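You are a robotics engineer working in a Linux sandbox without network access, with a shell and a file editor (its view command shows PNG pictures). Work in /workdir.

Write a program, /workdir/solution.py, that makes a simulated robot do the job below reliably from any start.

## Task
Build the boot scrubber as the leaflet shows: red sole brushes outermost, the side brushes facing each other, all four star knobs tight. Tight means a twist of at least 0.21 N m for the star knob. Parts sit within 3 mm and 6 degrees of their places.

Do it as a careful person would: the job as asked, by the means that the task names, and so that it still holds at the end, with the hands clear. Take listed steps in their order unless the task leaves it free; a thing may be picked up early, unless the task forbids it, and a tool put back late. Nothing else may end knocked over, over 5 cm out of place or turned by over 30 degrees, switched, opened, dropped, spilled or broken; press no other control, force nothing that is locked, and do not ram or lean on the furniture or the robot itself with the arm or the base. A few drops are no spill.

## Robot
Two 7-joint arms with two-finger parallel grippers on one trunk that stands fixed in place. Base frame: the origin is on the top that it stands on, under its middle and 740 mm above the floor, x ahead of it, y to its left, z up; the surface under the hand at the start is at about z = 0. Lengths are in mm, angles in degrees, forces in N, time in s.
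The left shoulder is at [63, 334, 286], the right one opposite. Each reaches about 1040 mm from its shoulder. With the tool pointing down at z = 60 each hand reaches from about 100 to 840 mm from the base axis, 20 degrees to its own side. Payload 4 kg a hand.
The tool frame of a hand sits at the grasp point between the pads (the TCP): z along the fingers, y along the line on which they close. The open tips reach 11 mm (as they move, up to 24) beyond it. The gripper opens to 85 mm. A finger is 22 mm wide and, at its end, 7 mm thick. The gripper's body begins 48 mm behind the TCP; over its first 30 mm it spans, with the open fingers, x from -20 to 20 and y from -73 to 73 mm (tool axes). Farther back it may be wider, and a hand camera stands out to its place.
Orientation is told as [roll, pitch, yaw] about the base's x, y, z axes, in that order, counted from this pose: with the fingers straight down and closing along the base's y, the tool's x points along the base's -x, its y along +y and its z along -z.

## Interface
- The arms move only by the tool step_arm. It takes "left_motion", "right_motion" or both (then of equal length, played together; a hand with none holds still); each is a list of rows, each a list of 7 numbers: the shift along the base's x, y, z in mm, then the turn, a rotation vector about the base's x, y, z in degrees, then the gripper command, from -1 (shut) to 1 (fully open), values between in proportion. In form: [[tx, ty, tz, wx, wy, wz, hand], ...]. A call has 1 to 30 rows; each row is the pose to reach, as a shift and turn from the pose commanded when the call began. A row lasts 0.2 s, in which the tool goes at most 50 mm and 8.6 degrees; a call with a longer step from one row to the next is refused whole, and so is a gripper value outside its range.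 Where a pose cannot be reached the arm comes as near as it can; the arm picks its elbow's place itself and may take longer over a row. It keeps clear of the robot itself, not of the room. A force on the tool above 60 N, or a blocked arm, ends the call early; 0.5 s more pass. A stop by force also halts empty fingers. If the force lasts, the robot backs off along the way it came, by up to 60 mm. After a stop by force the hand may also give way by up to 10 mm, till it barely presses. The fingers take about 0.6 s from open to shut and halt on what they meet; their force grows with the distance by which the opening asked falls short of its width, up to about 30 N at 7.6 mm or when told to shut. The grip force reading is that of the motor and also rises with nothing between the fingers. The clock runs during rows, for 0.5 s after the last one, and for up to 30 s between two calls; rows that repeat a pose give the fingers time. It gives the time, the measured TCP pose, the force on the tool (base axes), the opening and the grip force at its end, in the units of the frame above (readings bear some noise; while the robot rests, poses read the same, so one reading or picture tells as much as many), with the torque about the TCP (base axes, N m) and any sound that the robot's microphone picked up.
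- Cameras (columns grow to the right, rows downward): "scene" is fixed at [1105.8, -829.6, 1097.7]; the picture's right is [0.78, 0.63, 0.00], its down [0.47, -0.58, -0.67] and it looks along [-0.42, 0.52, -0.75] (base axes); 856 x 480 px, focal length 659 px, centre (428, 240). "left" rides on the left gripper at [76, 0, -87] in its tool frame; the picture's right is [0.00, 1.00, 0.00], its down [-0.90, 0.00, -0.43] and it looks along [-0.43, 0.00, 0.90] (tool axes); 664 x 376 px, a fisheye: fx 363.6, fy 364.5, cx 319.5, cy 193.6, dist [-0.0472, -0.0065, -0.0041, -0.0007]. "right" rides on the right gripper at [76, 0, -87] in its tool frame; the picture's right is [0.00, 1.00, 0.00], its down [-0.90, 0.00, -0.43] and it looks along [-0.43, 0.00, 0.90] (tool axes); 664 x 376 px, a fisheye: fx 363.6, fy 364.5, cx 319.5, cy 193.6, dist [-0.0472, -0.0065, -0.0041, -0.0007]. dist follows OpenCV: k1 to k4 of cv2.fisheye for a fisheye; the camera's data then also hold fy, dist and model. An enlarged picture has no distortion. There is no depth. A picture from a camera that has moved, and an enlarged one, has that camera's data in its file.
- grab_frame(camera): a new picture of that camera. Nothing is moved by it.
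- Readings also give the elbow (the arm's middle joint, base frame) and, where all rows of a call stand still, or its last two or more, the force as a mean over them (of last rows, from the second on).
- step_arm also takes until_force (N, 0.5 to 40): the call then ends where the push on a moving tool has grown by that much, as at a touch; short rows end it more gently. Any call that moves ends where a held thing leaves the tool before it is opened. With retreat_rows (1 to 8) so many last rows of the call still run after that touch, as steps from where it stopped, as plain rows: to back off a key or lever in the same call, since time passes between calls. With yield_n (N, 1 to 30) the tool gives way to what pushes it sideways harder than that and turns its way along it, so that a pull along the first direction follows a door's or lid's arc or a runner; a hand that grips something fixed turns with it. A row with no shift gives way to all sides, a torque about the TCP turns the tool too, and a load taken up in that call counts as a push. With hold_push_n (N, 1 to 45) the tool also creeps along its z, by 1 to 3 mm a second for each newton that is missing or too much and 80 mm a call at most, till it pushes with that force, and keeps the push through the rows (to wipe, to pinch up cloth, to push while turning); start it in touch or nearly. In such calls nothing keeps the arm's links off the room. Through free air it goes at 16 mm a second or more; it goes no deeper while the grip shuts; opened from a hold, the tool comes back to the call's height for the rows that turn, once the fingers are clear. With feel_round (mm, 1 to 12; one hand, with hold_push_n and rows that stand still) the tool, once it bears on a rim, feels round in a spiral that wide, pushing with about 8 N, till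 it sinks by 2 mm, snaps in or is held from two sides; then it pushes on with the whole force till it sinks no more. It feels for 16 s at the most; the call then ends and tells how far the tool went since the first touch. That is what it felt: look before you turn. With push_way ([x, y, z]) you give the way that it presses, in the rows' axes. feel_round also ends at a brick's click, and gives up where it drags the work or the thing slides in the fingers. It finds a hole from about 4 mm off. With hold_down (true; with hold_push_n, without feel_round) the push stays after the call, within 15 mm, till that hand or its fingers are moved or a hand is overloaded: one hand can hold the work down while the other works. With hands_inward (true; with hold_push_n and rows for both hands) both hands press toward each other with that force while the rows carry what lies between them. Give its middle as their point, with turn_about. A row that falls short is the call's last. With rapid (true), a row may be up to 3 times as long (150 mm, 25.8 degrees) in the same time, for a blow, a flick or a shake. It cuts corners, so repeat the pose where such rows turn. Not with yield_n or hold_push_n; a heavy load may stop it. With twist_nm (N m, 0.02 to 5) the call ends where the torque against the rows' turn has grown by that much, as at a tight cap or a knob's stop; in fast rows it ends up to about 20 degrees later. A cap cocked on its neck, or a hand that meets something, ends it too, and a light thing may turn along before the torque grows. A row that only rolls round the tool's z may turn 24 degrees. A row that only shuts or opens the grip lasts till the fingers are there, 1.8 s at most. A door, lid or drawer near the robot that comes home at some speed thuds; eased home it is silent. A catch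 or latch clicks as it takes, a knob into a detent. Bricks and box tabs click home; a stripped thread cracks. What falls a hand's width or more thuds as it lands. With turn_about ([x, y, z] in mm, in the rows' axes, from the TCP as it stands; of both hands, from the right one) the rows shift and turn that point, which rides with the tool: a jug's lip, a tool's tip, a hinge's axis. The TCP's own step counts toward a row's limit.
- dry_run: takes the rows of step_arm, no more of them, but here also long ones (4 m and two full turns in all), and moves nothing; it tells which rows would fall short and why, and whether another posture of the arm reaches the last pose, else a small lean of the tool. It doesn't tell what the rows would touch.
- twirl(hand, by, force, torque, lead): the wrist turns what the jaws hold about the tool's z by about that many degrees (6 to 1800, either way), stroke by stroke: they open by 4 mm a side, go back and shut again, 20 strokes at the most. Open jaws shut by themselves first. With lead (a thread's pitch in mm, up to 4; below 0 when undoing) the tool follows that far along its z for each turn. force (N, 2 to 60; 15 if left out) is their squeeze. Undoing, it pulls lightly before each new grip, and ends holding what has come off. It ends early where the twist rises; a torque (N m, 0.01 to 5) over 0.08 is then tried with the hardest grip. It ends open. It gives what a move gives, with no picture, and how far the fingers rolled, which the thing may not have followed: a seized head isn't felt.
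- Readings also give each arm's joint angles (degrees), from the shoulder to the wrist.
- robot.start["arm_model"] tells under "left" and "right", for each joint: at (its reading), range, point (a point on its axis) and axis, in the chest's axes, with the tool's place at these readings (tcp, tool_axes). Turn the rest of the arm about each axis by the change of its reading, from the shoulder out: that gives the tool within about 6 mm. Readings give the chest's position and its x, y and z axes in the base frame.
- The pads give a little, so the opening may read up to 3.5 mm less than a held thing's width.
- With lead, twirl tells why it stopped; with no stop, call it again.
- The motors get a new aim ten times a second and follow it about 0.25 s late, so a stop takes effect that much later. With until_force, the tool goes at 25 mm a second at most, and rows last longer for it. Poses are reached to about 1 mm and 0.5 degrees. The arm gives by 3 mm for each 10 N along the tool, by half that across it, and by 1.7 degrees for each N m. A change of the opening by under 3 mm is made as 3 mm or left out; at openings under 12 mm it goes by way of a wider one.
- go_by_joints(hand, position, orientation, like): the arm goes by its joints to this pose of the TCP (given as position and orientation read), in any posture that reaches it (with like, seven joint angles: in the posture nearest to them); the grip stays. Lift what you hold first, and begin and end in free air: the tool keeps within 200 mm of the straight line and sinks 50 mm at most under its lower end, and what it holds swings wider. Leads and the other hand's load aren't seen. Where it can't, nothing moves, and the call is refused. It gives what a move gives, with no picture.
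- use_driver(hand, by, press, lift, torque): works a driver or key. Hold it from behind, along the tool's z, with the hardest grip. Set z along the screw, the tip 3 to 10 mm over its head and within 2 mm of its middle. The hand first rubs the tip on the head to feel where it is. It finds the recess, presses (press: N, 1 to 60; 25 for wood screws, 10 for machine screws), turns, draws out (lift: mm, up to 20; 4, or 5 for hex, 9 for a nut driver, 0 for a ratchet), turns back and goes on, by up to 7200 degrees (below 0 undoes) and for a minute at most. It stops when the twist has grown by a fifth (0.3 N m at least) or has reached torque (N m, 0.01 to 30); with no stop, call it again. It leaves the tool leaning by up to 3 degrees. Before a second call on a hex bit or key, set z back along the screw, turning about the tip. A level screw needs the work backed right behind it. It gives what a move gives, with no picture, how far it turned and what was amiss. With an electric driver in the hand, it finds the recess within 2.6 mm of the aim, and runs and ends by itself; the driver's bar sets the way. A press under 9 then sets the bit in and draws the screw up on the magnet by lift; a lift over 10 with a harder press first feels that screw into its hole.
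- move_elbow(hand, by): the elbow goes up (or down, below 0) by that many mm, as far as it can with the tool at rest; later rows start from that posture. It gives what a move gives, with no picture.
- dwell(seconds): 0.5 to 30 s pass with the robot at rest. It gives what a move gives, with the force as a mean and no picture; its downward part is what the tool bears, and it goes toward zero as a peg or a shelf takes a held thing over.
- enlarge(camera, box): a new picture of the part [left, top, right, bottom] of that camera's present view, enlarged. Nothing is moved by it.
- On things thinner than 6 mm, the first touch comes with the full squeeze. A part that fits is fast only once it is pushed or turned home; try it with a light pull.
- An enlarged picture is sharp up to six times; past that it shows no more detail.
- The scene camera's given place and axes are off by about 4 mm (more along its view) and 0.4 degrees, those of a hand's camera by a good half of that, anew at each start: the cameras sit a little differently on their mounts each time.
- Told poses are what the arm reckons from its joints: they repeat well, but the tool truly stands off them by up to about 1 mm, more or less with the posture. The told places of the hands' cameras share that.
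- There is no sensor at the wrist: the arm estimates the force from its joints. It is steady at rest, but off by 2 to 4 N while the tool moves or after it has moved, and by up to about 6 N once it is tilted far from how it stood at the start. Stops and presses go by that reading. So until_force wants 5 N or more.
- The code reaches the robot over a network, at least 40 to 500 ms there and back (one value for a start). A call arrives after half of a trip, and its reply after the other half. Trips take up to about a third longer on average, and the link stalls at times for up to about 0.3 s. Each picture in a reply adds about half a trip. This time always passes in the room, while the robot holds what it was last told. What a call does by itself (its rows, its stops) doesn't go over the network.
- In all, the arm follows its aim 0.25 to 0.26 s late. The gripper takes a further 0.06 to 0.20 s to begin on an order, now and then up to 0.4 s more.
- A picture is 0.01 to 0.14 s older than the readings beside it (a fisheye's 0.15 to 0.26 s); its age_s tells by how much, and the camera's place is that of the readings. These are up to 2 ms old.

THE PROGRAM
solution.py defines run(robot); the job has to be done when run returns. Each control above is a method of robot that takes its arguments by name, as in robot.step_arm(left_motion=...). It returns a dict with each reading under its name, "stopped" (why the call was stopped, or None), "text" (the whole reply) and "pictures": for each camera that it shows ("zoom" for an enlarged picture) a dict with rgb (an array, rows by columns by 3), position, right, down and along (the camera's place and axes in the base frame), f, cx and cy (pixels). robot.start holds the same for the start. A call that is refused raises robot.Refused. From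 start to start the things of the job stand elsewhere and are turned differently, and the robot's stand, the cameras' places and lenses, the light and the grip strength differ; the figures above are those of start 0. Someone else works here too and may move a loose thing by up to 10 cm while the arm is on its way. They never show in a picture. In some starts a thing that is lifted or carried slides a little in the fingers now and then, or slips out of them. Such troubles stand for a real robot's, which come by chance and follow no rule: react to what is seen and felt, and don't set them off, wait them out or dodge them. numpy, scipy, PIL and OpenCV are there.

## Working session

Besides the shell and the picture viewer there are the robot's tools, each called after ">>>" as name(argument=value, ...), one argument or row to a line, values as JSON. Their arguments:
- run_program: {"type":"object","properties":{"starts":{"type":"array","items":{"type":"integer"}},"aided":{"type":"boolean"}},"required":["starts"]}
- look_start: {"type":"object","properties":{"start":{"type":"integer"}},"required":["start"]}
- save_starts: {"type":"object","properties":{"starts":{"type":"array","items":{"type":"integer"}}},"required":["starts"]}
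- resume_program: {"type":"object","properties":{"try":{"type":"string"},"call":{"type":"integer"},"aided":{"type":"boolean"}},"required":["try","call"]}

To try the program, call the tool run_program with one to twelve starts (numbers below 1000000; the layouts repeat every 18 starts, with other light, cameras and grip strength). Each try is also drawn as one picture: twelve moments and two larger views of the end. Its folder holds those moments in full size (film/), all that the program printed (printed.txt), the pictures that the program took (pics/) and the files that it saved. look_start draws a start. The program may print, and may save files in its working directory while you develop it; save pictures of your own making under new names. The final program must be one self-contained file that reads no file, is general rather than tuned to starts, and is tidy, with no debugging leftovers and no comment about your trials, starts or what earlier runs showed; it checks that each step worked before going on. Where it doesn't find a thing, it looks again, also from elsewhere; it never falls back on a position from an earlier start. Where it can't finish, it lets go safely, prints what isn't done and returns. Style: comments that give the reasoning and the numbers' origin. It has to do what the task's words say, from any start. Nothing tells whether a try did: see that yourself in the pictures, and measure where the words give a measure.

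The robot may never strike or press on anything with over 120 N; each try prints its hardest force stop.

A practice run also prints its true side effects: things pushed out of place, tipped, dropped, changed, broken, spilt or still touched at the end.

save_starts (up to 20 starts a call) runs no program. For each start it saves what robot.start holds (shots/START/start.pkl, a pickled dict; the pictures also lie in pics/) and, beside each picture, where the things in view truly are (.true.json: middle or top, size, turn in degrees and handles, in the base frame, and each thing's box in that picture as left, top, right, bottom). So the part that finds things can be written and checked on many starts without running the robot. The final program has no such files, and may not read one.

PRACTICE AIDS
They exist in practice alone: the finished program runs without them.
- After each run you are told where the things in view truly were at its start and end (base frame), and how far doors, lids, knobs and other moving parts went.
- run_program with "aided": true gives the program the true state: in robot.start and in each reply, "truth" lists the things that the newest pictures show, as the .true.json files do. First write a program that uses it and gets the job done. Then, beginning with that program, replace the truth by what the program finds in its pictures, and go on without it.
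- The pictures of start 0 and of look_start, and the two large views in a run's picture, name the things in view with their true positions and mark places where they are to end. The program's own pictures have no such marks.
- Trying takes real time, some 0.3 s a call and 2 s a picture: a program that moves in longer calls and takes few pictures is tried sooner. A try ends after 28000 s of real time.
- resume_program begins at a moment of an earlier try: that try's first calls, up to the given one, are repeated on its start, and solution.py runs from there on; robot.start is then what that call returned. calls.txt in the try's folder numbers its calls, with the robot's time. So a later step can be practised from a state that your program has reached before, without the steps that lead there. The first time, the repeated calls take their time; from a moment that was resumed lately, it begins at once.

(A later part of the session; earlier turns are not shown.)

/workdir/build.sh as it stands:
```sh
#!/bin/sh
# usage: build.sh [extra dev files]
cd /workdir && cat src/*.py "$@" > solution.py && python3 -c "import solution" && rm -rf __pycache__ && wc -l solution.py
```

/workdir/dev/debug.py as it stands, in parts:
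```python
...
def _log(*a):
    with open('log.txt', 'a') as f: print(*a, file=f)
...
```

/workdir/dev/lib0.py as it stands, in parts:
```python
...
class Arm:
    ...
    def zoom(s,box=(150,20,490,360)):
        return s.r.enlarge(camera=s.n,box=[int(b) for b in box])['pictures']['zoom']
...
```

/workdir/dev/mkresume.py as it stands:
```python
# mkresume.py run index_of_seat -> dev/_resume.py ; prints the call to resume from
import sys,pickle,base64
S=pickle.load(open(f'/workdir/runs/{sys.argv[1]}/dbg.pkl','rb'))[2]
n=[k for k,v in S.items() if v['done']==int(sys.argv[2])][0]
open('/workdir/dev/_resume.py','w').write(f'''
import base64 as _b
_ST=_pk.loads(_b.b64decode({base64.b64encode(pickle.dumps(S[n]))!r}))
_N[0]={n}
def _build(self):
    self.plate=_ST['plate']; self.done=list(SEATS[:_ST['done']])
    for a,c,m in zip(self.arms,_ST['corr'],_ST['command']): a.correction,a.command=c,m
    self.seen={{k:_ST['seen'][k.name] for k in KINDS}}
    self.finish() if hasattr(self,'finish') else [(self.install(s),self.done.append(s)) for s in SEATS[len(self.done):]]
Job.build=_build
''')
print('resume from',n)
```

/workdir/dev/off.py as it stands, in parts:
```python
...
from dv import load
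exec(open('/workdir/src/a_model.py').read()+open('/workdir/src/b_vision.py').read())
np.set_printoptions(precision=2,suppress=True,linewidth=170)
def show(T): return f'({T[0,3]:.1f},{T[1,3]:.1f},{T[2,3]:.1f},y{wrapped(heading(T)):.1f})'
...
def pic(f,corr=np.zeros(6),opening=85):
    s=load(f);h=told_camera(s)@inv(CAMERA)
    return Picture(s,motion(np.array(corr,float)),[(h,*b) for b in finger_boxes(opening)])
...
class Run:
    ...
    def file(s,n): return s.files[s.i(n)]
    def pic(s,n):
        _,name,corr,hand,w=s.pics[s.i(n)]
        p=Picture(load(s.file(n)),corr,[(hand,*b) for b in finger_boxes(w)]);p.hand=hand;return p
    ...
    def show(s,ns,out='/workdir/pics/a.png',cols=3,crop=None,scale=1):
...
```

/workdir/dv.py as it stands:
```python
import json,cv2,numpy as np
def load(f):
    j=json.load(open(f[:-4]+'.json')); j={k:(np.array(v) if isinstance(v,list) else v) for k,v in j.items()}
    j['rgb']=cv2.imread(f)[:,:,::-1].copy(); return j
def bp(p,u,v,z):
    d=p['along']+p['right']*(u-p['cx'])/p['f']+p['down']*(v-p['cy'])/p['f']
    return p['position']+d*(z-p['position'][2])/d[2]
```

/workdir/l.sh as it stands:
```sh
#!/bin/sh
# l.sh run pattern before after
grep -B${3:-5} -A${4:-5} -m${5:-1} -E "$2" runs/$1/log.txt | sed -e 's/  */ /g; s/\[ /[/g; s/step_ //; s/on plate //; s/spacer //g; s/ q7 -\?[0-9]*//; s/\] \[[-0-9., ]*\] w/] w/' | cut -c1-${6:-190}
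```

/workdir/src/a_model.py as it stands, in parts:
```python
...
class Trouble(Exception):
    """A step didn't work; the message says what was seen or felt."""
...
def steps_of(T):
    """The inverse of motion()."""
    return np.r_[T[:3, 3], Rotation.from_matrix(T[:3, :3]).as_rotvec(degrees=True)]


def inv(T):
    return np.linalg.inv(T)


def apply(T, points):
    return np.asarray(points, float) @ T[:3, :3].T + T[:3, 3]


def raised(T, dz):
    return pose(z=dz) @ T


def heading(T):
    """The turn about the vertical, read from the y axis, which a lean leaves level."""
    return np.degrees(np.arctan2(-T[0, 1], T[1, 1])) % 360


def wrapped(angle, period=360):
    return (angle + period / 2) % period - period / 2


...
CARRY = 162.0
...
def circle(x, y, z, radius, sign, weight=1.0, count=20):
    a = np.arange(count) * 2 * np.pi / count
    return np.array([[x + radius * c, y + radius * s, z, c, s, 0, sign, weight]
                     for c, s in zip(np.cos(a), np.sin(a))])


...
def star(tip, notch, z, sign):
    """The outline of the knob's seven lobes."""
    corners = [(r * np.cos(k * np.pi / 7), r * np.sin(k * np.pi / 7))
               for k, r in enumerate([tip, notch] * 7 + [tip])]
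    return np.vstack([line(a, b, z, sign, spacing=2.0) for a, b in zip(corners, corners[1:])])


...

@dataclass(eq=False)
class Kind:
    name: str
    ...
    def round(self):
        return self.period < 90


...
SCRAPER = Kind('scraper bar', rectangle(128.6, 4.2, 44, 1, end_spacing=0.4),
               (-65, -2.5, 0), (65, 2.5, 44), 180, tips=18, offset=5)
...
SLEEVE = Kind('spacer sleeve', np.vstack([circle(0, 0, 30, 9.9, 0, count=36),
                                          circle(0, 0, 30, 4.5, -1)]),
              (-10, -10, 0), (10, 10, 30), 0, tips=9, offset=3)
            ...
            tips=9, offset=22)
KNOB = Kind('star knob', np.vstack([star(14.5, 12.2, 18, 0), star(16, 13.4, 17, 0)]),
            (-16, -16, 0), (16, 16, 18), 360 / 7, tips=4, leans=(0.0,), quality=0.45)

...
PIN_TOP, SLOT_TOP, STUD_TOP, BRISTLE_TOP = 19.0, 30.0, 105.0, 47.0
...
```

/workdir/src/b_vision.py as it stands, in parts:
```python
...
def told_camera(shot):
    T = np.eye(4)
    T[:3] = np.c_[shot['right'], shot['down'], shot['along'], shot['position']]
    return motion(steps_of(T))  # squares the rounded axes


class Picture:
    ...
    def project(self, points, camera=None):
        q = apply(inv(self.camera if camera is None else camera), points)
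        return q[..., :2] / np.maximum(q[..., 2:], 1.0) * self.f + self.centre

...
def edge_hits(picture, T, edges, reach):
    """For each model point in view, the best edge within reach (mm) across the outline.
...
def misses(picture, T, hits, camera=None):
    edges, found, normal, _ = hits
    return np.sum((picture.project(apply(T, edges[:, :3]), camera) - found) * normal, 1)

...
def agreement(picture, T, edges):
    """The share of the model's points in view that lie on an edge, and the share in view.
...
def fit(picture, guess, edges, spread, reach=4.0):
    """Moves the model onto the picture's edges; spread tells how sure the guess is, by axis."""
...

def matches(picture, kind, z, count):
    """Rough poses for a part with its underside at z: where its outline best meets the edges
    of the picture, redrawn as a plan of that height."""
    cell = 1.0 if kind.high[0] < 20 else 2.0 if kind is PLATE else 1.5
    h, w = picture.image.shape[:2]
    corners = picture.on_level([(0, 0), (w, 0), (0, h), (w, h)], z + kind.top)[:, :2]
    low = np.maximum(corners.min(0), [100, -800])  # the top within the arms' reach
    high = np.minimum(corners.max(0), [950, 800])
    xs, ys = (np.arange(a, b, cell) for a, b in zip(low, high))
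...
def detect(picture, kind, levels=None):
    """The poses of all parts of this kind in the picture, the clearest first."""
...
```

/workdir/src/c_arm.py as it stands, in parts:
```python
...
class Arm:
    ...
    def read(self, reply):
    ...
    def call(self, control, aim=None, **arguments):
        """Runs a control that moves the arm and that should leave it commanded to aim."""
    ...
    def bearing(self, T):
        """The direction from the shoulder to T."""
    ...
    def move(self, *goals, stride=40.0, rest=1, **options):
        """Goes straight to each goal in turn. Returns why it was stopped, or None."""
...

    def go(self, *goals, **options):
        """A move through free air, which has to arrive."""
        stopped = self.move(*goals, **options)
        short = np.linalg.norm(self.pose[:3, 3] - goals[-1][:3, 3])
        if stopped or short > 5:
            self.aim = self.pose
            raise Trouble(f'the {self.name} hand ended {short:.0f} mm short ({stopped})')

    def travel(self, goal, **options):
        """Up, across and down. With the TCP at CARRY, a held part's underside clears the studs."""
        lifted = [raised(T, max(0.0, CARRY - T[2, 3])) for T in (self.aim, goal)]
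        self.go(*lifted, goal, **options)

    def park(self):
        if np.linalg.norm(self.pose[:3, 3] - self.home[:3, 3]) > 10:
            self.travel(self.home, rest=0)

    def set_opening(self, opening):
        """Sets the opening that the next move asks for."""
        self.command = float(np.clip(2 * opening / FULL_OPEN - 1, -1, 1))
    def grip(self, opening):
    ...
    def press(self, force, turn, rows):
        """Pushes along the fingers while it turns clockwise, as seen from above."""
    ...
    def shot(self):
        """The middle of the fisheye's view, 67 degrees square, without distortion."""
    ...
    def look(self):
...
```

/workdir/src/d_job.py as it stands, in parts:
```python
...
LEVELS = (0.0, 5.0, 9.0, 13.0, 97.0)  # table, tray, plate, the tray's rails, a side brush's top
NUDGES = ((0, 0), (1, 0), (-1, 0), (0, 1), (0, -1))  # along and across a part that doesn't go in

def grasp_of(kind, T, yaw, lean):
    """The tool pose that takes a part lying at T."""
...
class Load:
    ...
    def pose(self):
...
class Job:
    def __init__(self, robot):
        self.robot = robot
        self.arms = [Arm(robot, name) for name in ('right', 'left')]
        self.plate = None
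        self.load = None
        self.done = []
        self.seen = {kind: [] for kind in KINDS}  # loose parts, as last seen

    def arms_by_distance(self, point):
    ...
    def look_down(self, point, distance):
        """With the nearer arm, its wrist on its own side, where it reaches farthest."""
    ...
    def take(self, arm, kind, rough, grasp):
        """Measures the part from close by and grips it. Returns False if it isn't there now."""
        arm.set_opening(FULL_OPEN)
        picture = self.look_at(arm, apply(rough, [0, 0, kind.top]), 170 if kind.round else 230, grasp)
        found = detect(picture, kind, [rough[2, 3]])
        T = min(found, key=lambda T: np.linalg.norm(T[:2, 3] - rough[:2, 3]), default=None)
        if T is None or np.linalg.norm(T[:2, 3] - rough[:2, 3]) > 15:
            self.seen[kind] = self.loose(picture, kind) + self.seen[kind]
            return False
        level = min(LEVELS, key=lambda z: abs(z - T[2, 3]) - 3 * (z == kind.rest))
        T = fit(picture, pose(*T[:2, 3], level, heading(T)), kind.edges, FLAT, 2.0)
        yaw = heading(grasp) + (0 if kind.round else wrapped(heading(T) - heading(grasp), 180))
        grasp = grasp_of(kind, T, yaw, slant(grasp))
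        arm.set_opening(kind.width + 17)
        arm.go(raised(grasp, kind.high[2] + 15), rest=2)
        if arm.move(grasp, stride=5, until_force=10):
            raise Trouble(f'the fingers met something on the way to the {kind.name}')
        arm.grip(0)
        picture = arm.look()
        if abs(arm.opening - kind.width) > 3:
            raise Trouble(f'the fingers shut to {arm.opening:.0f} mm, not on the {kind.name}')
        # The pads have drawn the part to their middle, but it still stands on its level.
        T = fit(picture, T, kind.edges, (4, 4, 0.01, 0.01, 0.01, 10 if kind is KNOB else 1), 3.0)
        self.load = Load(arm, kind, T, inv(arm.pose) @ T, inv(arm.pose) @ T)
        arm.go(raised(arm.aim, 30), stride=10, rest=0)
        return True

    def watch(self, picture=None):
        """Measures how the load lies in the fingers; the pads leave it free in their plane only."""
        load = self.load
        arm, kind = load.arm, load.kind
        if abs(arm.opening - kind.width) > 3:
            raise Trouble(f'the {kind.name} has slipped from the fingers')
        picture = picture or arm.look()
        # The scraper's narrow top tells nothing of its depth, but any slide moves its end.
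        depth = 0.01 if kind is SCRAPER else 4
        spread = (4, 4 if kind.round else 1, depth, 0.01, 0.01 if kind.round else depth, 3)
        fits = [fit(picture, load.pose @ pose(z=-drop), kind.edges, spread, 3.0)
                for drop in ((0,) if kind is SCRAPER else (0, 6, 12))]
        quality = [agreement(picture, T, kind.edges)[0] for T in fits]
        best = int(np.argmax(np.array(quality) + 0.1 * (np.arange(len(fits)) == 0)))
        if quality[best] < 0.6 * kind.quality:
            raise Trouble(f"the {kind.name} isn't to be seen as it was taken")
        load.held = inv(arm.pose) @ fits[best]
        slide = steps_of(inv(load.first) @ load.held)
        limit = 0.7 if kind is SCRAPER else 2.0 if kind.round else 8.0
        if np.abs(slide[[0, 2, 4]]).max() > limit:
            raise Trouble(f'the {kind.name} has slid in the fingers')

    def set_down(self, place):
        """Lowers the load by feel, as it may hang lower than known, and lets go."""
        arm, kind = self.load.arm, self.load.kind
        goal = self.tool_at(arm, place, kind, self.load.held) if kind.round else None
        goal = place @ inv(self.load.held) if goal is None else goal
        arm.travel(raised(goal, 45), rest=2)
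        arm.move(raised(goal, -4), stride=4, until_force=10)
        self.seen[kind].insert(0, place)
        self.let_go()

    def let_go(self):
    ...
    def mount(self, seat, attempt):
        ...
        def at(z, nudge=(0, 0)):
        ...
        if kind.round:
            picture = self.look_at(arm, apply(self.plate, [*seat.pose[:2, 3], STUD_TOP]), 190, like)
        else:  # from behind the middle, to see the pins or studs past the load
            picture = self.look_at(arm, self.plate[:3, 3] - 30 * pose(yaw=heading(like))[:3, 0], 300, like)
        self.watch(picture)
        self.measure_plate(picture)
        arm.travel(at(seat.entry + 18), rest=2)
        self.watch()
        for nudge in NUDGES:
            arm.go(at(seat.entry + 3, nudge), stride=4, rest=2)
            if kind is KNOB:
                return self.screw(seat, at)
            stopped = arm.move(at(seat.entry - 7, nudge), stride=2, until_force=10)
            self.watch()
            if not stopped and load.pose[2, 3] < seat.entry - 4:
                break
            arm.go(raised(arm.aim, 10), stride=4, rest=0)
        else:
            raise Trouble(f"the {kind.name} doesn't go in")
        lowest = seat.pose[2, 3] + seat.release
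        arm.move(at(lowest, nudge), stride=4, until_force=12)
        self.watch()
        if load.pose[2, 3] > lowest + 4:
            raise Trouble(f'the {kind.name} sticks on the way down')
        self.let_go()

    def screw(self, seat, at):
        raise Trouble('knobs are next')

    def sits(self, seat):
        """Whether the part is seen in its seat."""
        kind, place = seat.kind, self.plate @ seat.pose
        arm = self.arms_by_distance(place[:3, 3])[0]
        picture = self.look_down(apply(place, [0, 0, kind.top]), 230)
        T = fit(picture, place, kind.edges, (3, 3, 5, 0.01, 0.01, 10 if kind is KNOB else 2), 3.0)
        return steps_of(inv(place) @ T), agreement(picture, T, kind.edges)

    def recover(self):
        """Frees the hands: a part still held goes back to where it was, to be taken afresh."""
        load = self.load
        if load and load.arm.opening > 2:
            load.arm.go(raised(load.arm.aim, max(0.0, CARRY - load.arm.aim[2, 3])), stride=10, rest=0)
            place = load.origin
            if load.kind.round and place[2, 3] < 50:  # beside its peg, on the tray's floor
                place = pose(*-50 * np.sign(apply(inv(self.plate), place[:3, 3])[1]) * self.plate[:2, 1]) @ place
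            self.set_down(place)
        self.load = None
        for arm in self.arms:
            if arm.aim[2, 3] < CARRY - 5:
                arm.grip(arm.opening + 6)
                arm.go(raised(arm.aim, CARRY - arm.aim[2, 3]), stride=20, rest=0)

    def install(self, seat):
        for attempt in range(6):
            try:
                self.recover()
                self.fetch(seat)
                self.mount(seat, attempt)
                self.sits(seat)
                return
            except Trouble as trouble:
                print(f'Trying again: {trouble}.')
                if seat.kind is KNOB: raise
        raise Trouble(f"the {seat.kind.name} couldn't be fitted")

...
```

View /workdir/pics/a.png

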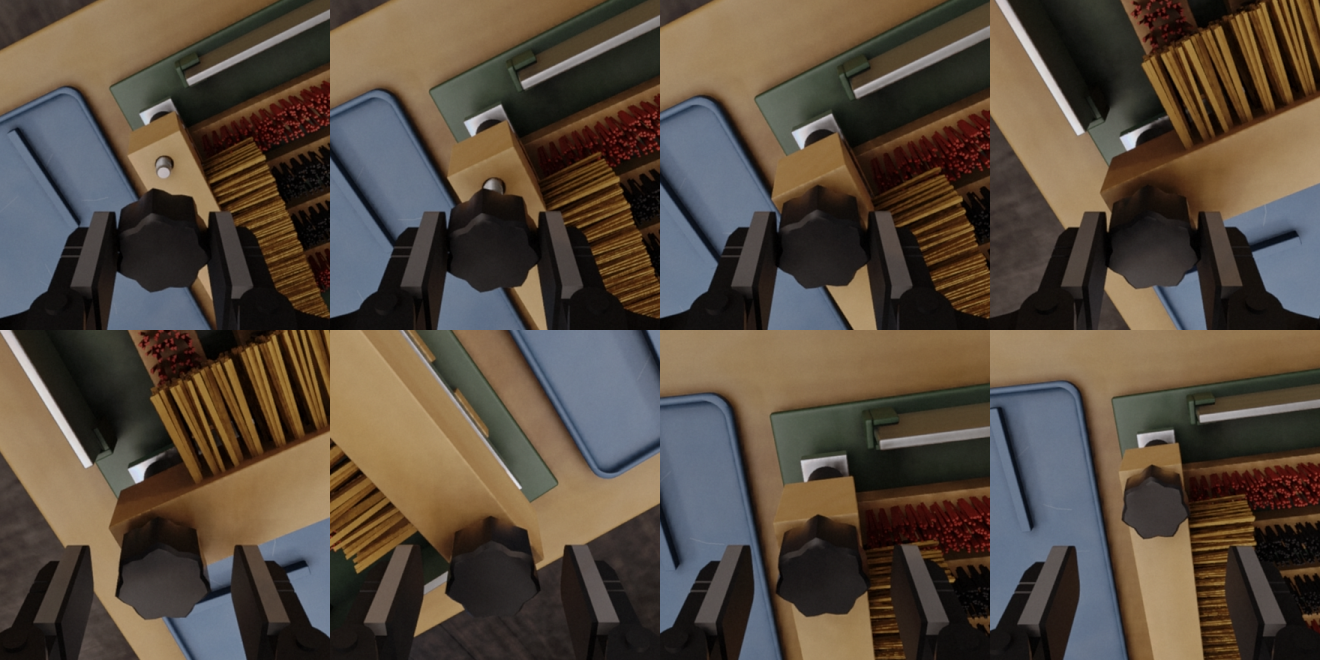

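```bash
cd /workdir && ./l.sh 008_start1 "Z before" 14 9 1 260; tail -5 runs/008_start1/calls.txt; ls runs/008_start1
```

```text
>> fetch [star knob#14] call 391
 392 l t 654.3 <526.7 419.8 88.2 r0.0 p-0.5 y91.7> err [-0.8 -0.1 0.3] F [-0.4, 1.6, 0.7] w 85.3 
 394 l t 656.0 <527.5 418.3 65.5 r0.2 p-0.1 y91.6> err [-0.3 -0.1 0.3] F [0.0, 1.5, 0.3] w 49.1 
 395 l t 658.3 <527.7 418.1 32.7 r0.2 p-0.1 y91.7> err [-0.1 -0.3 0.5] F [0.1, 2.4, 1.4] w 49.1 {'until_force': 10} 
 396 l t 659.7 <527.7 418.2 32.7 r0.2 p-0.1 y91.6> err [-0. -0.1 0.4] F [0.0, 2.7, 1.3] w 32.1 
 398 l t 661.2 <527.5 418.0 62.4 r0.2 p-0.1 y91.6> err [-0.2 -0.3 -0. ] F [-0.5, 1.2, -0.3] w 32.1 
 take [left star knob <528.1 417.8 5.2 r-0.0 p-0.0 y26.9> <528.1 417.8 32.3 r0.0 p0.0 y91.6>] -> True pic397 T <528.4 418.6 5.0 r0.0 p-0.0 y26.0>
>> mount [star knob#14 0] call 398
 399 l t 664.9 <599.0 89.5 188.9 r-0.1 p-0.4 y155.7> err [-0.5 -0.7 0.2] F [-1.6, 1.3, 0.3] w 32.1 
 HELD star knob pic400 slide [-0.4 -1. 1.4 0. -0. -0.7] <107.5 89.6 162.7 r0.1 p-0.4 y87.7> q [0.84 0.85] w 32.1
 measure_plate [pic400] -> None pic400 plate <495.8 -3.2 -0.0 r0.0 p-0.0 y1.8> 
 401 l t 666.7 <591.8 92.6 148.8 r0.2 p-0.1 y156.0> err [0.4 -0.4 -0.2] F [0.3, 2.6, 0.7] w 32.1 
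 HELD star knob pic402 slide [-0.5 -1.1 1.6 0. -0. -0.7] <101.1 93.0 122.9 r-0.0 p-0.1 y87.9> q [0.84 0.85] w 32.1
 403 l t 668.8 <591.2 93.5 134.1 r0.2 p-0.1 y156.0> err [-0.1 0.5 0.2] F [-1.4, 1.5, 1.7] w 32.1 
 Z before <99.9 93.5 108.2 r0.0 p-0.0 y88.0>
 404 l t 671.2 <591.0 92.6 131.8 r0.0 p-0.1 y156.1> err [-0.3 -0.4 6.9] F [-0.9, 1.1, 1.4] w 31.6 {'until_force': 6} ["stopped in row 8 (left hand): the force on the tool changed by as much as was asked; the commanded pose now lies on the row's line, as far al
 Z touch <99.7 92.7 105.9 r-0.1 p-0.2 y88.1>
 406 l t 673.3 <591.0 92.6 131.8 r0.0 p0.0 y156.1> F [-2.9, 1.7, 7.7] w 31.6 {'hold_push_n': 8} 
 Z press <99.7 92.7 105.9 r-0.2 p-0.2 y88.1>
 407 l t 676.3 <592.6 93.4 131.3 r-0.1 p0.1 y66.2> F [1.6, 0.4, 8.1] w 31.6 {'hold_push_n': 8} 
 Z turn <99.7 91.9 105.4 r-0.3 p-0.2 y-1.8>
 409 twirl l t 736.9 <592.1 91.9 129.4 r0.4 p-0.6 y66.0> F [-0.7, 2.0, 2.3] w 47.5 {'by': 720, 'force': 20, 'torque': 0.35, 'lead': 1.25} ['fingers rolled: 720.0', 'strokes: 6']
 Z twirl <99.1 90.8 103.5 r0.5 p-0.0 y-2.0>
 411 twirl l t 799.3 <591.8 91.6 127.5 r1.3 p-0.2 y-33.8> F [-0.4, 1.8, 0.7] w 47.5 {'by': 1800, 'force': 20, 'torque': 0.35, 'lead': 1.25} ['fingers rolled: 820.0', 'strokes: 6']
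411 799.5 s enlarge
412 861.3 s twirl
413 861.5 s enlarge
414 862.8 s step_arm
415 863.0 s enlarge
calls.txt
dbg.pkl
film
film.png
log.txt
pics
printed.txt
solution.py
```

```bash
cd /workdir && python3 - <<'E'
p='src/d_job.py';s=open(p).read()
a=s.index("        for nudge in NUDGES:");b=s.index("    def recover")
s=s[:a]+'''        for nudge in NUDGES:
            arm.go(at(seat.entry + 3, nudge), stride=4, rest=2)
            stopped = arm.move(at(seat.entry - 7, nudge), stride=2, until_force=8)
            if kind is KNOB:
                if self.bites():
                    return self.tighten(seat)
            else:
                if not kind.round:  # a stud that comes through a sleeve hides its top
                    self.watch()
                if not stopped and load.pose[2, 3] < seat.entry - 4:
                    break
            arm.go(raised(arm.aim, 10), stride=4, rest=0)
        else:
            raise Trouble(f"the {kind.name} doesn't go in")
        lowest = seat.pose[2, 3] + seat.release
        arm.move(at(lowest, nudge), stride=4, until_force=12)
        if not kind.round:
            self.watch()
        if load.pose[2, 3] > lowest + 4:
            raise Trouble(f'the {kind.name} sticks on the way down')
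        self.let_go()

    def bites(self):
        """Starts the knob's thread under a light push, and tries it with a light pull."""
        arm = self.load.arm
        arm.press(8, 150, 15)
        height = arm.pose[2, 3]
        arm.move(raised(arm.aim, 9), stride=1.5, until_force=14)
        return arm.pose[2, 3] < height + 4

    def tighten(self, seat):
        arm, rolled = self.load.arm, 150.0
        place = self.plate @ seat.pose
        self.load = None  # the stud bears it now
        for _ in range(8):
            # Each twirl leaves the tool up to 1.5 degrees askew, so it is set straight again.
            gap = max(0.0, STUD_TOP - 0.5 - seat.pose[2, 3] - rolled / 360 * PITCH)
            arm.grip(KNOB.width + 12)
            arm.go(grasp_of(KNOB, raised(place, gap), 180 + arm.bearing(place), 0), rest=2)
            reply = arm.call('twirl', hand=arm.name, by=1800, force=20, torque=TWIST, lead=PITCH)
            rolled += abs(reply['fingers rolled'])
            if reply['stopped']:
                break
        arm.go(raised(arm.aim, CARRY - arm.aim[2, 3]), stride=20, rest=0)

    def sits(self, seat):
        """Whether the part is seen in its seat."""
        kind, place = seat.kind, self.plate @ seat.pose
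        picture = self.look_down(apply(place, [0, 0, kind.top]), 150 if kind.round else 230)
        spread = (3, 3, 5, 0.01, 0.01, 10 if kind is KNOB else 2)
        fits = [fit(picture, place @ pose(yaw=turn), kind.edges, spread, 3.0)
                for turn in (range(0, 51, 10) if kind is KNOB else [0])]
        T = max(fits, key=lambda T: agreement(picture, T, kind.edges))
        return steps_of(inv(place) @ T), agreement(picture, T, kind.edges)

'''+s[b:]
s=s.replace("""        depth = 0.01 if kind is SCRAPER else 4
""","""        blind = kind in (SCRAPER, KNOB)
        depth = 0.01 if blind else 4
""").replace("((0,) if kind is SCRAPER else (0, 6, 12))","((0,) if blind else (0, 6, 12))")
s=s.replace("""        limit = 0.7 if kind is SCRAPER else 2.0 if kind.round else 8.0
        if np.abs(slide[[0, 2, 4]]).max() > limit:""","""        if np.abs(slide[[0, 1, 2, 4]]).max() > (0.7 if blind else 8.0):""")
s=s.replace("""            if load.kind.round and place[2, 3] < 50:  # beside its peg, on the tray's floor
                place = pose(*-50 * np.sign(apply(inv(self.plate), place[:3, 3])[1]) * self.plate[:2, 1]) @ place
""","""            if load.kind.round and all(np.linalg.norm((T - place)[:2, 3]) > 15 for T in self.spots):
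                # It wouldn't find its peg again, so it goes on the tray's floor beside it.
                inward = -np.sign(apply(inv(self.plate), place[:3, 3])[1]) * self.plate[:2, 1]
                place = pose(*50 * inward) @ place
""")
s=s.replace("""        self.seen[kind].insert(0, place)
""","""        self.seen[kind].insert(0, place)
        self.spots.append(place)
""")
s=s.replace("""        self.done = []
""","""        self.done = []
        self.spots = []  # where parts were set down
""")
s=s.replace("                if seat.kind is KNOB: raise\n","")
s=s.replace("NUDGES =","PITCH, TWIST = 1.25, 0.35\nNUDGES =")
open(p,'w').write(s)
E
cat > dev/x_knob.py <<'E'

_tighten = Job.tighten
def _t(self, seat):
    arm = self.load.arm
    _tighten(self, seat)
    _log('SITS', self.sits(seat))
    place = self.plate @ seat.pose
    g = grasp_of(KNOB, place, 180 + arm.bearing(place), 0)
    for tq in (0.35, 0.5, 0.8, 1.3, 2.0):
        arm.set_opening(44); arm.travel(g, rest=2); arm.look()
        r = arm.call('twirl', hand=arm.name, by=120, force=20, torque=tq, lead=1.25)
    arm.set_opening(44); arm.travel(g, rest=2); arm.look()
    arm.go(raised(arm.aim, 50))
    raise SystemError
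Job.tighten = _t
E
./build.sh dev/debug.py dev/_resume.py dev/x_knob.py
```

```text
1056 solution.py
```

>>> resume_program(
  try="007_start1",
  call=388,
)

```text
start 1: the program ran to its end; ended at 801 s after 82 calls; force stops 0; side effects: scrub knob3 is still touched; picture: runs/009_start1/film.png
truly, at the start (base frame, mm): scrubber plate middle [496.0, -4.0, 53.0], turned 92.0 degrees; red sole brush middle [539.0, -279.0, 24.0], turned 89.0 degrees; black sole brush middle [597.0, -280.0, 24.0], turned 89.0 degrees; black sole brush middle [423.0, -278.0, 24.0], turned 89.0 degrees; red sole brush middle [481.0, -279.0, 24.0], turned 89.0 degrees; scraper bar middle [367.0, -280.0, 27.0], turned 89.0 degrees; clamp bar middle [608.0, 260.0, 17.0], turned 90.0 degrees; side brush middle [478.0, 260.0, 23.0], turned 90.0 degrees; scraper bar middle [327.0, -280.0, 27.0], turned 89.0 degrees; clamp bar middle [554.0, 260.0, 17.0], turned 90.0 degrees; side brush middle [378.0, 260.0, 23.0], turned 90.0 degrees; spacer sleeve middle [588.0, -430.0, 20.0], turned 89.0 degrees; spacer sleeve middle [518.0, -429.0, 20.0], turned 89.0 degrees; spacer sleeve middle [448.0, -428.0, 20.0], turned 89.0 degrees; spacer sleeve middle [378.0, -427.0, 20.0], turned 89.0 degrees; star knob middle [598.0, 418.0, 14.0], turned 90.0 degrees
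truly, at the end (base frame, mm): scrubber plate middle [496.0, -4.0, 53.0], turned 92.0 degrees; red sole brush middle [427.0, -6.0, 28.0], turned 92.0 degrees; black sole brush middle [519.0, -3.0, 28.0], turned 92.0 degrees; black sole brush middle [473.0, -5.0, 28.0], turned 92.0 degrees; red sole brush middle [565.0, -2.0, 28.0], turned 92.0 degrees; scraper bar middle [619.0, 1.0, 31.0], turned 92.0 degrees; clamp bar middle [494.0, 89.0, 27.0], turned -178.0 degrees; side brush middle [494.0, 72.0, 79.0], turned -178.0 degrees; scraper bar middle [373.0, -8.0, 31.0], turned 92.0 degrees; clamp bar middle [498.0, -97.0, 27.0], turned -179.0 degrees; side brush middle [497.0, -80.0, 79.0], turned 2.0 degrees; spacer sleeve middle [592.0, 92.0, 46.0], turned 35.0 degrees; spacer sleeve middle [392.0, 86.0, 46.0], turned 48.0 degrees; spacer sleeve middle [399.0, -101.0, 46.0], turned 31.0 degrees; spacer sleeve middle [599.0, -94.0, 46.0], turned 19.0 degrees; star knob middle [598.0, 418.0, 14.0], turned 90.0 degrees
Trying again: the left hand ended 6 mm short (None).
Trying again: the plate isn't where it was.
Trying again: the plate isn't where it was.
Trying again: the plate isn't where it was.
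Trying again: the plate isn't where it was.
Trying again: the plate isn't where it was.
the star knob couldn't be fitted
done 14 calls 471 clock 800.4 real 268 cpu 3
```

```bash
cd /workdir && ./l.sh 009_start1 "mm short" 9 8 1 230
```

```text
 401 l t 666.4 <591.3 93.5 150.4 r0.0 p-0.1 y155.9> err [-0.1 0.2 0.1] F [-0.6, 1.9, 0.0] w 31.6 
 HELD star knob pic402 slide [0. -0. 0. 0. -0. -6.1] <101.1 93.6 122.9 r-0.2 p-0.1 y82.2> q [0.59 0.85] w 31.6
 403 l t 668.5 <591.6 93.2 135.2 r0.0 p-0.1 y155.9> err [0.2 -0. -0.1] F [-1.2, 0.3, 1.8] w 31.6 
 404 l t 670.4 <591.1 92.7 131.2 r0.2 p-0.4 y155.9> err [-0.3 -0.5 5.9] F [-1.1, 0.3, 1.1] w 31.6 {'until_force': 8} ["stopped in row 6 (left hand): the force on the tool changed by as much as was asked; the commanded pose now lie
 405 l t 675.0 <593.7 92.0 130.4 r0.0 p-1.0 y5.8> F [1.6, 1.2, 7.2] w 31.6 {'hold_push_n': 8} 
 406 l t 677.0 <593.6 92.0 130.4 r0.0 p-1.0 y5.8> err [-0.1 -0. -9. ] F [7.4, -2.5, -7.3] w 31.6 {'until_force': 14} 
 bites [] -> True pic402 
 407 l t 678.7 <593.6 92.0 130.4 r0.0 p-1.0 y5.7> err [-0.1 -0. -9. ] F [-0.4, 1.2, 1.1] w 44.0 
 408 l t 683.5 <590.3 94.0 125.7 r0.2 p0.4 y156.2> err [-2.5 1. -5.4] F [-0.4, 1.3, 1.8] w 44.0 
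 !! tighten the left hand ended 6 mm short (None)
 409 l t 684.8 <590.3 93.9 125.8 r0.2 p0.4 y156.1> err [-0. -0.1 0.1] F [-0.5, 1.4, 1.6] w 50.0 
 410 l t 685.9 <590.2 94.1 162.3 r0.1 p0.4 y156.2> err [-0.1 0.1 0.3] F [-0.3, 2.3, -0.1] w 50.0 
>> fetch [star knob#14] call 410
 411 l t 689.3 <386.4 420.8 87.1 r0.2 p0.1 y91.8> err [0. -0.2 -0.2] F [-1.8, 1.7, 0.0] w 84.8 
 413 l t 691.0 <387.3 419.0 65.5 r0.2 p0.1 y91.8> err [-0.8 0.4 0.3] F [0.6, 1.1, -0.3] w 48.9 
 414 l t 693.2 <388.0 418.4 32.4 r0.2 p0.1 y91.8> err [-0.1 -0.2 0.2] F [-1.1, 1.8, 1.2] w 48.9 {'until_force': 10} 
 415 l t 694.5 <388.2 418.4 32.5 r0.2 p0.1 y91.8> err [0.1 -0.1 0.3] F [-1.3, 1.7, 1.5] w 32.1 
 417 l t 696.0 <387.9 418.3 62.9 r0.2 p0.1 y91.8> err [-0.2 -0.2 0.6] F [0.0, 0.8, 0.2] w 32.1 
```

```bash
cd /workdir && cat > /tmp/t.py <<'E'
exec(open('/workdir/dev/off.py').read())
R=Run('009_start1')
fs=sorted(glob.glob(R.d+'/pics/*zoom.png'));R.files=fs[2:];print(len(fs),len(R.pics),[p[0] for p in R.pics][:8])
ims=[]
for n in (393,397,402):
    p=R.pic(n)
    c=p.project(apply(p.hand,[0,0,8]))if n>393 else p.project(np.array([528.1,417.8,23]))
    h=60 if n==393 else 90
    im=cv2.imread(R.file(n))[int(c[1])-h:int(c[1])+h,int(c[0])-h:int(c[0])+h]
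    im=(255*(im/255.)**0.6).astype(np.uint8)
    ims.append(cv2.resize(im,(480,480),interpolation=cv2.INTER_CUBIC))
cv2.imwrite('/workdir/pics/a.png',np.hstack(ims))
E
python3 /tmp/t.py
```

```text
21 19 [393, 397, 400, 402, 412, 416, 419, 425]
```

View /workdir/pics/a.png

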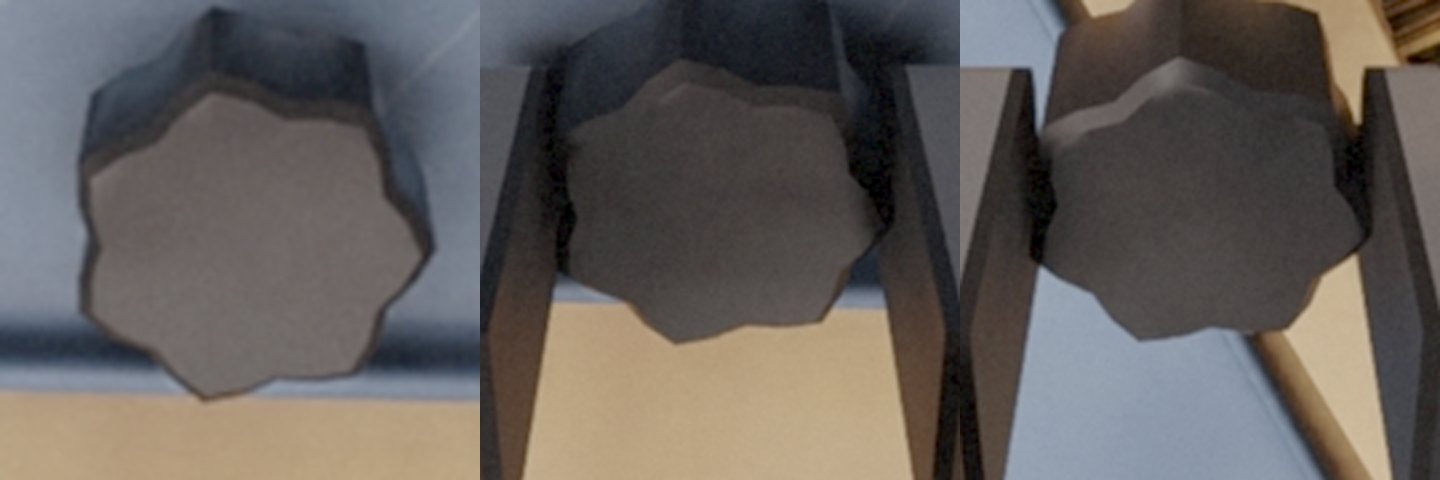

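```bash
cd /workdir && cat > /tmp/t.py <<'E'
exec(open('/workdir/dev/off.py').read())
from scipy.optimize import minimize
R=Run('009_start1')
fs=sorted(glob.glob(R.d+'/pics/*zoom.png'));R.files=fs[2:]
ns=[p[0] for p in R.pics]
print([(p[0],round(p[3][2,3]),p[4]) for p in R.pics])
V=[]
for n,name,corr,hand,w in R.pics:
    p=R.pic(n)
    if w>80:
        T=min(detect(p,KNOB),key=lambda T:np.linalg.norm(p.project(apply(T,[0,0,18]))-332),default=None)
        if T is not None: V.append((n,p,pose(*T[:2,3],5,heading(T))))
    elif hand[2,3]<40: V.append((n,p,pose(*hand[:2,3],5,0)))
def best(p,T,e):
    F=[fit(p,T@pose(yaw=a),e,(4,4,.01,.01,.01,10),2.0) for a in range(0,51,10)]
    return max(F,key=lambda T:agreement(p,T,e)[0])
for par in ((14.5,12.2,16,13.4,17),(14.8,12.5,16,13.6,16.7),(15,12.7,16,13.6,17),(15,12.4,16,13.3,17),(15,13,16,13.9,17)):
    e=np.vstack([star(par[0],par[1],18,0),star(par[2],par[3],par[4],0)])
    out=[]
    for n,p,T in V:
        T=best(p,T,e);F=fit(p,T,e,(4,4,5,.01,.01,10),1.0)
        h=edge_hits(p,T,e,.6);m=misses(p,T,h)
        out.append(f'{n}:({T[0,3]:.1f},{T[1,3]:.1f},dz{F[2,3]-5:.1f},q{agreement(p,T,e)[0]:.2f},m{np.average(np.abs(m),weights=h[3]):.2f})')
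    print(par,*out[:6])
E
python3 /tmp/t.py
```

```text
[(393, 88, 85.3), (397, 32, 32.1), (400, 188, 31.6), (402, 150, 31.6), (412, 87, 84.8), (416, 32, 32.1), (419, 188, 32.1), (425, 88, 85.3), (429, 32, 32.1), (432, 188, 32.1), (438, 88, 85.3), (442, 32, 31.3), (445, 188, 31.3), (451, 87, 85.3), (455, 32, 31.3), (458, 188, 31.3), (464, 88, 85.3), (468, 33, 31.6), (471, 189, 31.6)]
(14.5, 12.2, 16, 13.4, 17) 393:(527.9,419.3,dz-1.5,q0.46,m1.03) 397:(528.8,418.8,dz1.9,q0.57,m1.05) 412:(388.0,419.4,dz-2.1,q0.50,m1.03) 416:(388.5,418.7,dz1.9,q0.61,m0.97) 425:(391.7,370.3,dz-2.5,q0.46,m1.08) 429:(392.6,369.5,dz1.9,q0.62,m0.97)
(14.8, 12.5, 16, 13.6, 16.7) 393:(528.2,419.5,dz2.2,q0.40,m1.06) 397:(528.8,419.0,dz0.8,q0.73,m0.63) 412:(388.4,419.3,dz1.1,q0.50,m1.03) 416:(388.5,419.0,dz0.7,q0.79,m0.63) 425:(391.2,369.3,dz2.2,q0.73,m0.65) 429:(392.6,369.7,dz1.1,q0.77,m0.68)
(15, 12.7, 16, 13.6, 17) 393:(527.9,419.6,dz2.1,q0.42,m1.03) 397:(528.9,418.8,dz0.3,q0.70,m0.78) 412:(388.4,419.3,dz0.3,q0.50,m1.03) 416:(388.6,418.8,dz0.2,q0.73,m0.77) 425:(391.2,369.5,dz1.1,q0.72,m0.69) 429:(392.6,369.6,dz0.5,q0.75,m0.80)
(15, 12.4, 16, 13.3, 17) 393:(528.0,419.3,dz-1.4,q0.48,m1.03) 397:(528.8,418.9,dz1.6,q0.62,m0.89) 412:(388.2,419.3,dz1.9,q0.46,m1.05) 416:(388.5,418.9,dz1.5,q0.67,m0.82) 425:(391.2,369.5,dz3.0,q0.59,m0.92) 429:(392.6,369.7,dz1.7,q0.69,m0.90)
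(15, 13, 16, 13.9, 17) 393:(528.3,419.5,dz0.0,q0.50,m1.05) 397:(529.0,418.8,dz-1.1,q0.64,m0.94) 412:(388.1,419.7,dz0.9,q0.51,m0.89) 416:(388.7,418.8,dz-1.1,q0.67,m0.87) 425:(391.2,369.5,dz-0.4,q0.69,m0.71) 429:(392.6,369.6,dz-0.7,q0.70,m0.90)
```

```bash
cd /workdir && cat >> /tmp/t.py <<'E'
print()
ims=[]
for par in ((14.9,12.7,18),(15.2,12.9,18),(15.4,13.1,17.5)):
    e=star(*par,0);out=[]
    for n,p,T in V:
        T=best(p,T,e);F=fit(p,T,e,(4,4,5,.01,.01,10),1.0)
        h=edge_hits(p,T,e,.6);m=misses(p,T,h)
        out.append(f'{n}:({T[0,3]:.1f},{T[1,3]:.1f},dz{F[2,3]-5:.1f},q{agreement(p,T,e)[0]:.2f},m{np.average(np.abs(m),weights=h[3]):.2f})')
        if par[0]==14.9 and n in(393,397,412,425):
            c=p.project(apply(T,[0,0,14]));hh=60 if n!=397 else 90;x0,y0=int(c[0])-hh,int(c[1])-hh;k=180/hh
            im=cv2.imread(R.file(n))[y0:y0+2*hh,x0:x0+2*hh];im=cv2.resize((255*(im/255.)**0.6).astype(np.uint8),(360,360),interpolation=cv2.INTER_CUBIC)
            for uv in p.project(apply(T,e[:,:3])): cv2.circle(im,(int((uv[0]-x0+.5)*k),int((uv[1]-y0+.5)*k)),1,(0,255,0),-1)
            ims.append(im)
    print(par,*out[:8])
cv2.imwrite('/workdir/pics/a.png',np.hstack(ims))
E
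python3 /tmp/t.py | tail -3
```

```text
(14.9, 12.7, 18) 393:(527.8,418.9,dz0.1,q0.83,m0.54) 397:(528.9,419.0,dz-0.8,q0.86,m0.54) 412:(388.0,419.0,dz-0.0,q0.81,m0.58) 416:(388.6,419.0,dz-0.8,q0.87,m0.56) 425:(391.2,369.6,dz1.7,q0.81,m0.58) 429:(392.7,369.8,dz-0.2,q0.85,m0.67) 438:(393.4,370.6,dz2.0,q0.76,m0.65) 442:(394.8,371.3,dz-0.5,q0.76,m0.76)
(15.2, 12.9, 18) 393:(528.1,419.0,dz-2.3,q0.67,m0.77) 397:(529.2,418.9,dz-2.5,q0.64,m0.86) 412:(388.3,419.1,dz-2.1,q0.69,m0.78) 416:(388.7,419.1,dz-2.4,q0.58,m1.03) 425:(391.1,369.7,dz-0.8,q0.88,m0.52) 429:(392.5,369.9,dz-1.9,q0.57,m0.91) 438:(393.4,370.7,dz-0.5,q0.88,m0.53) 442:(394.7,371.2,dz-2.1,q0.55,m1.09)
(15.4, 13.1, 17.5) 393:(528.3,419.3,dz-3.7,q0.64,m0.83) 397:(529.0,419.4,dz-3.3,q0.53,m0.97) 412:(388.5,419.5,dz-3.0,q0.67,m0.80) 416:(388.6,418.3,dz3.9,q0.53,m0.59) 425:(391.3,370.0,dz-2.4,q0.71,m0.76) 429:(392.4,370.1,dz-2.7,q0.57,m1.01) 438:(393.4,370.1,dz1.6,q0.70,m0.72) 442:(394.8,370.6,dz3.5,q0.55,m0.68)
```

View /workdir/pics/a.png

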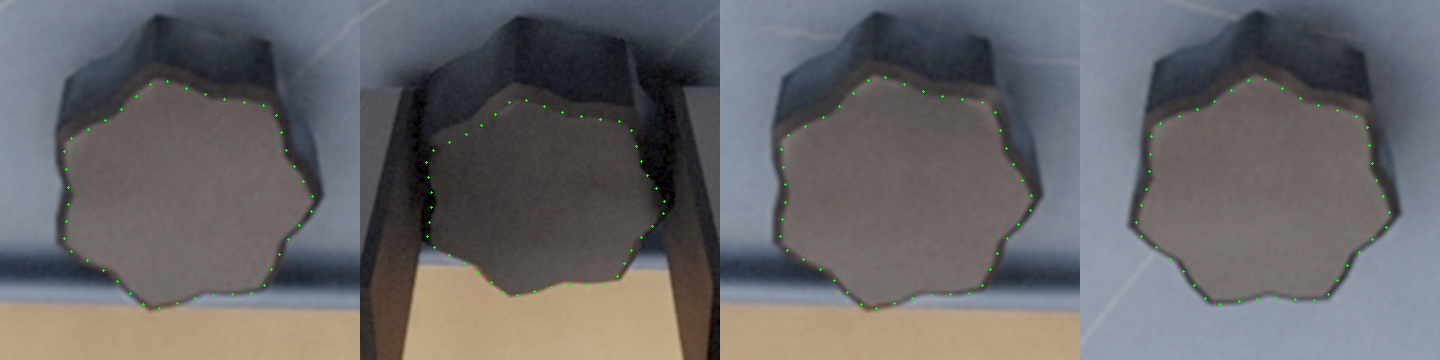

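```bash
cd /workdir && python3 - <<'E'
p='src/a_model.py';s=open(p).read()
s=s.replace("""KNOB = Kind('star knob', np.vstack([star(14.5, 12.2, 18, 0), star(16, 13.4, 17, 0)]),
            (-16, -16, 0), (16, 16, 18), 360 / 7, tips=4, leans=(0.0,), quality=0.45)""","""KNOB = Kind('star knob', star(14.9, 12.7, 18, 0), (-16, -16, 0), (16, 16, 18), 360 / 7, tips=4,
            leans=(0.0,), quality=0.55)""")
open(p,'w').write(s)
p='src/b_vision.py';s=open(p).read()
s=s.replace("""def matches(""","""def best_fit(picture, guesses, edges, spread):
    \"\"\"The best of the fits from several guesses, with its agreement; the first wins near ties.\"\"\"
    fits = [fit(picture, guess, edges, spread, 3.0) for guess in guesses]
    quality = np.array([agreement(picture, T, edges)[0] for T in fits])
    best = np.argmax(quality + 0.05 * (np.arange(len(fits)) == 0))
    return fits[best], quality[best]


def matches(""")
open(p,'w').write(s)
p='src/c_arm.py';s=open(p).read()
a=s.index("    def go(");b=s.index("    def travel")
s=s[:a]+'''    def go(self, *goals, **options):
        """A move through free air, which has to arrive. After a contact the commanded pose may
        lie some millimetres off the tool's; that shows at the move's end and is then made good."""
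        for path in (goals, goals[-1:]):
            stopped = self.move(*path, **options)
            short = np.linalg.norm(self.pose[:3, 3] - goals[-1][:3, 3])
            if stopped or short < 2:
                break
            self.aim = self.pose
        if stopped or short > 4:
            raise Trouble(f'the {self.name} hand ended {short:.0f} mm short ({stopped})')

    def feel(self, goal, stride, force):
        """Goes straight down or up. Returns whether a touch stopped it or holds it back."""
        if self.move(goal, stride=stride, until_force=force):
            self.aim = raised(goal, self.pose[2, 3] - goal[2, 3])
        return abs(self.pose[2, 3] - goal[2, 3]) > 3

'''+s[b:]
open(p,'w').write(s)
p='src/d_job.py';s=open(p).read()
s=s.replace("if arm.move(grasp, stride=5, until_force=10):","if arm.feel(grasp, 5, 10):")
s=s.replace("arm.move(raised(goal, -4), stride=4, until_force=10)","arm.feel(raised(goal, -4), 4, 10)")
s=s.replace("stopped = arm.move(at(seat.entry - 7, nudge), stride=2, until_force=8)","stopped = arm.feel(at(seat.entry - 7, nudge), 2, 8)")
s=s.replace("arm.move(at(lowest, nudge), stride=4, until_force=12)","arm.feel(at(lowest, nudge), 4, 12)")
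s=s.replace("""        arm.move(raised(arm.aim, 9), stride=1.5, until_force=14)
        return arm.pose[2, 3] < height + 4""","""        arm.move(raised(arm.aim, 11), stride=1.5, until_force=20)
        return arm.pose[2, 3] < height + 2.5""")
s=s.replace("""        yaw = heading(grasp) + (0 if kind.round else wrapped(heading(T) - heading(grasp), 180))
""","""        yaw = heading(grasp)
        if kind is KNOB:  # one pad on a lobe and the other on two, so that it doesn't turn in them
            yaw += wrapped(heading(T) - 90 - yaw, kind.period / 2)
        elif kind is not SLEEVE:
            yaw += wrapped(heading(T) - yaw, 180)
""")
s=s.replace("""        T = fit(picture, T, kind.edges, (4, 4, 0.01, 0.01, 0.01, 10 if kind is KNOB else 1), 3.0)
""","""        T, _ = best_fit(picture, turns_of(kind, T), kind.edges, (4, 4, 0.01, 0.01, 0.01, 3))
""")
a=s.index("        fits = [fit(picture, load.pose");b=s.index("        slide = steps_of")
s=s[:a]+'''        guesses = [raised(load.pose, -drop) for drop in ((0,) if blind else (0, 6, 12))]
        T, quality = best_fit(picture, guesses, kind.edges, spread)
        if quality < 0.6 * kind.quality:
            raise Trouble(f"the {kind.name} isn't to be seen as it was taken")
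        load.held = inv(arm.pose) @ T
'''+s[b:]
a=s.index("        spread = (3, 3, 5");b=s.index("    def recover")
s=s[:a]+'''        T, quality = best_fit(picture, turns_of(kind, place), kind.edges, (3, 3, 5, 0.01, 0.01, 3))
        return steps_of(inv(place) @ T), quality

'''+s[b:]
s=s.replace("""@dataclass
class Load""","""def turns_of(kind, T):
    \"\"\"Guesses for a fit: a knob's lobes may point anywhere.\"\"\"
    return [T @ pose(yaw=turn) for turn in (range(0, 51, 10) if kind is KNOB else [0])]


@dataclass
class Load""")
open(p,'w').write(s)
p='dev/mkresume.py';s=open(p).read()
s=s.replace("    self.seen={{","    self.arms[0].call('dwell',seconds=1); self.arms[1].call('dwell',seconds=0.5)\n    for a in self.arms: a.mount=inv(a.pose)@told_camera(a.shot())\n    self.seen={{")
open(p,'w').write(s)
E
cat > /tmp/t.py <<'E'
exec(open('/workdir/dev/off.py').read())
for r in ('007_start1','007_start2','007_start3','007_start6'):
    R=Run(r)
    for n,name,corr,hand,w in R.pics:
        if hand[2,3]>295 and w>80:
            p=R.pic(n);D=detect(p,KNOB)
            if D or name=='left': print(r,n,name,[(show(T),round(agreement(p,T,KNOB.edges)[0],2)) for T in D])
E
python3 /tmp/t.py | cut -c1-230| head -20; python3 dev/mkresume.py 007_start1 14;./build.sh dev/debug.py dev/_resume.py dev/x_knob.py
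```

```text
007_start1 186 left [('(457.9,418.7,4.2,y25.0)', np.float64(0.93)), ('(527.9,418.3,4.2,y24.0)', np.float64(0.9)), ('(597.8,418.1,4.6,y25.3)', np.float64(0.81)), ('(387.7,418.7,5.2,y24.1)', np.float64(0.81))]
007_start2 177 left [('(621.9,440.1,4.1,y29.4)', np.float64(0.95)), ('(481.7,431.2,5.6,y29.3)', np.float64(0.86)), ('(691.9,444.2,4.7,y29.2)', np.float64(0.83)), ('(551.7,435.6,4.8,y28.8)', np.float64(0.74))]
007_start3 239 left [('(518.3,492.0,4.1,y25.5)', np.float64(0.88)), ('(588.3,493.0,4.3,y26.3)', np.float64(0.86)), ('(448.1,490.8,4.9,y25.3)', np.float64(0.82)), ('(658.3,493.8,4.7,y26.7)', np.float64(0.81))]
007_start6 197 right [('(260.7,-150.3,4.8,y6.9)', np.float64(0.62))]
007_start6 200 left [('(608.6,422.2,3.9,y22.9)', np.float64(1.0)), ('(468.8,426.9,3.9,y23.4)', np.float64(0.98)), ('(538.9,424.4,4.2,y23.4)', np.float64(0.88)), ('(398.5,428.8,5.1,y23.0)', np.float64(0.81))]
007_start6 592 left [('(538.7,424.5,4.1,y23.9)', np.float64(0.98)), ('(468.8,426.9,4.0,y23.3)', np.float64(0.98)), ('(608.8,422.2,4.1,y23.5)', np.float64(0.88)), ('(398.6,429.1,4.7,y22.8)', np.float64(0.81))]
007_start6 654 left [('(468.8,427.0,4.1,y23.7)', np.float64(0.98)), ('(608.8,422.3,4.2,y23.4)', np.float64(0.88)), ('(538.8,424.6,4.2,y23.5)', np.float64(0.88)), ('(398.7,429.3,4.3,y23.3)', np.float64(0.86))]
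007_start6 660 left [('(538.6,424.4,3.5,y24.4)', np.float64(1.0)), ('(468.7,426.6,3.6,y24.4)', np.float64(0.95)), ('(609.0,420.9,5.4,y23.8)', np.float64(0.71)), ('(398.0,428.6,5.5,y24.5)', np.float64(0.67))]
007_start6 668 left [('(468.8,426.3,4.6,y23.0)', np.float64(0.93)), ('(399.0,428.7,4.5,y23.7)', np.float64(0.83))]
007_start6 674 left [('(608.8,422.1,3.8,y22.8)', np.float64(1.0)), ('(469.0,426.8,4.1,y23.7)', np.float64(0.98)), ('(539.0,424.3,4.4,y23.2)', np.float64(0.9)), ('(398.9,429.0,4.4,y23.7)', np.float64(0.88))]
007_start6 680 left [('(538.5,424.3,3.5,y24.9)', np.float64(1.0)), ('(468.7,426.3,4.2,y24.8)', np.float64(0.81)), ('(398.0,428.5,5.5,y24.7)', np.float64(0.76)), ('(608.7,420.8,5.4,y24.1)', np.float64(0.71))]
007_start6 688 left [('(468.9,426.3,4.8,y24.0)', np.float64(0.96)), ('(399.1,428.7,4.5,y23.5)', np.float64(0.83))]
resume from 389
1080 solution.py
```

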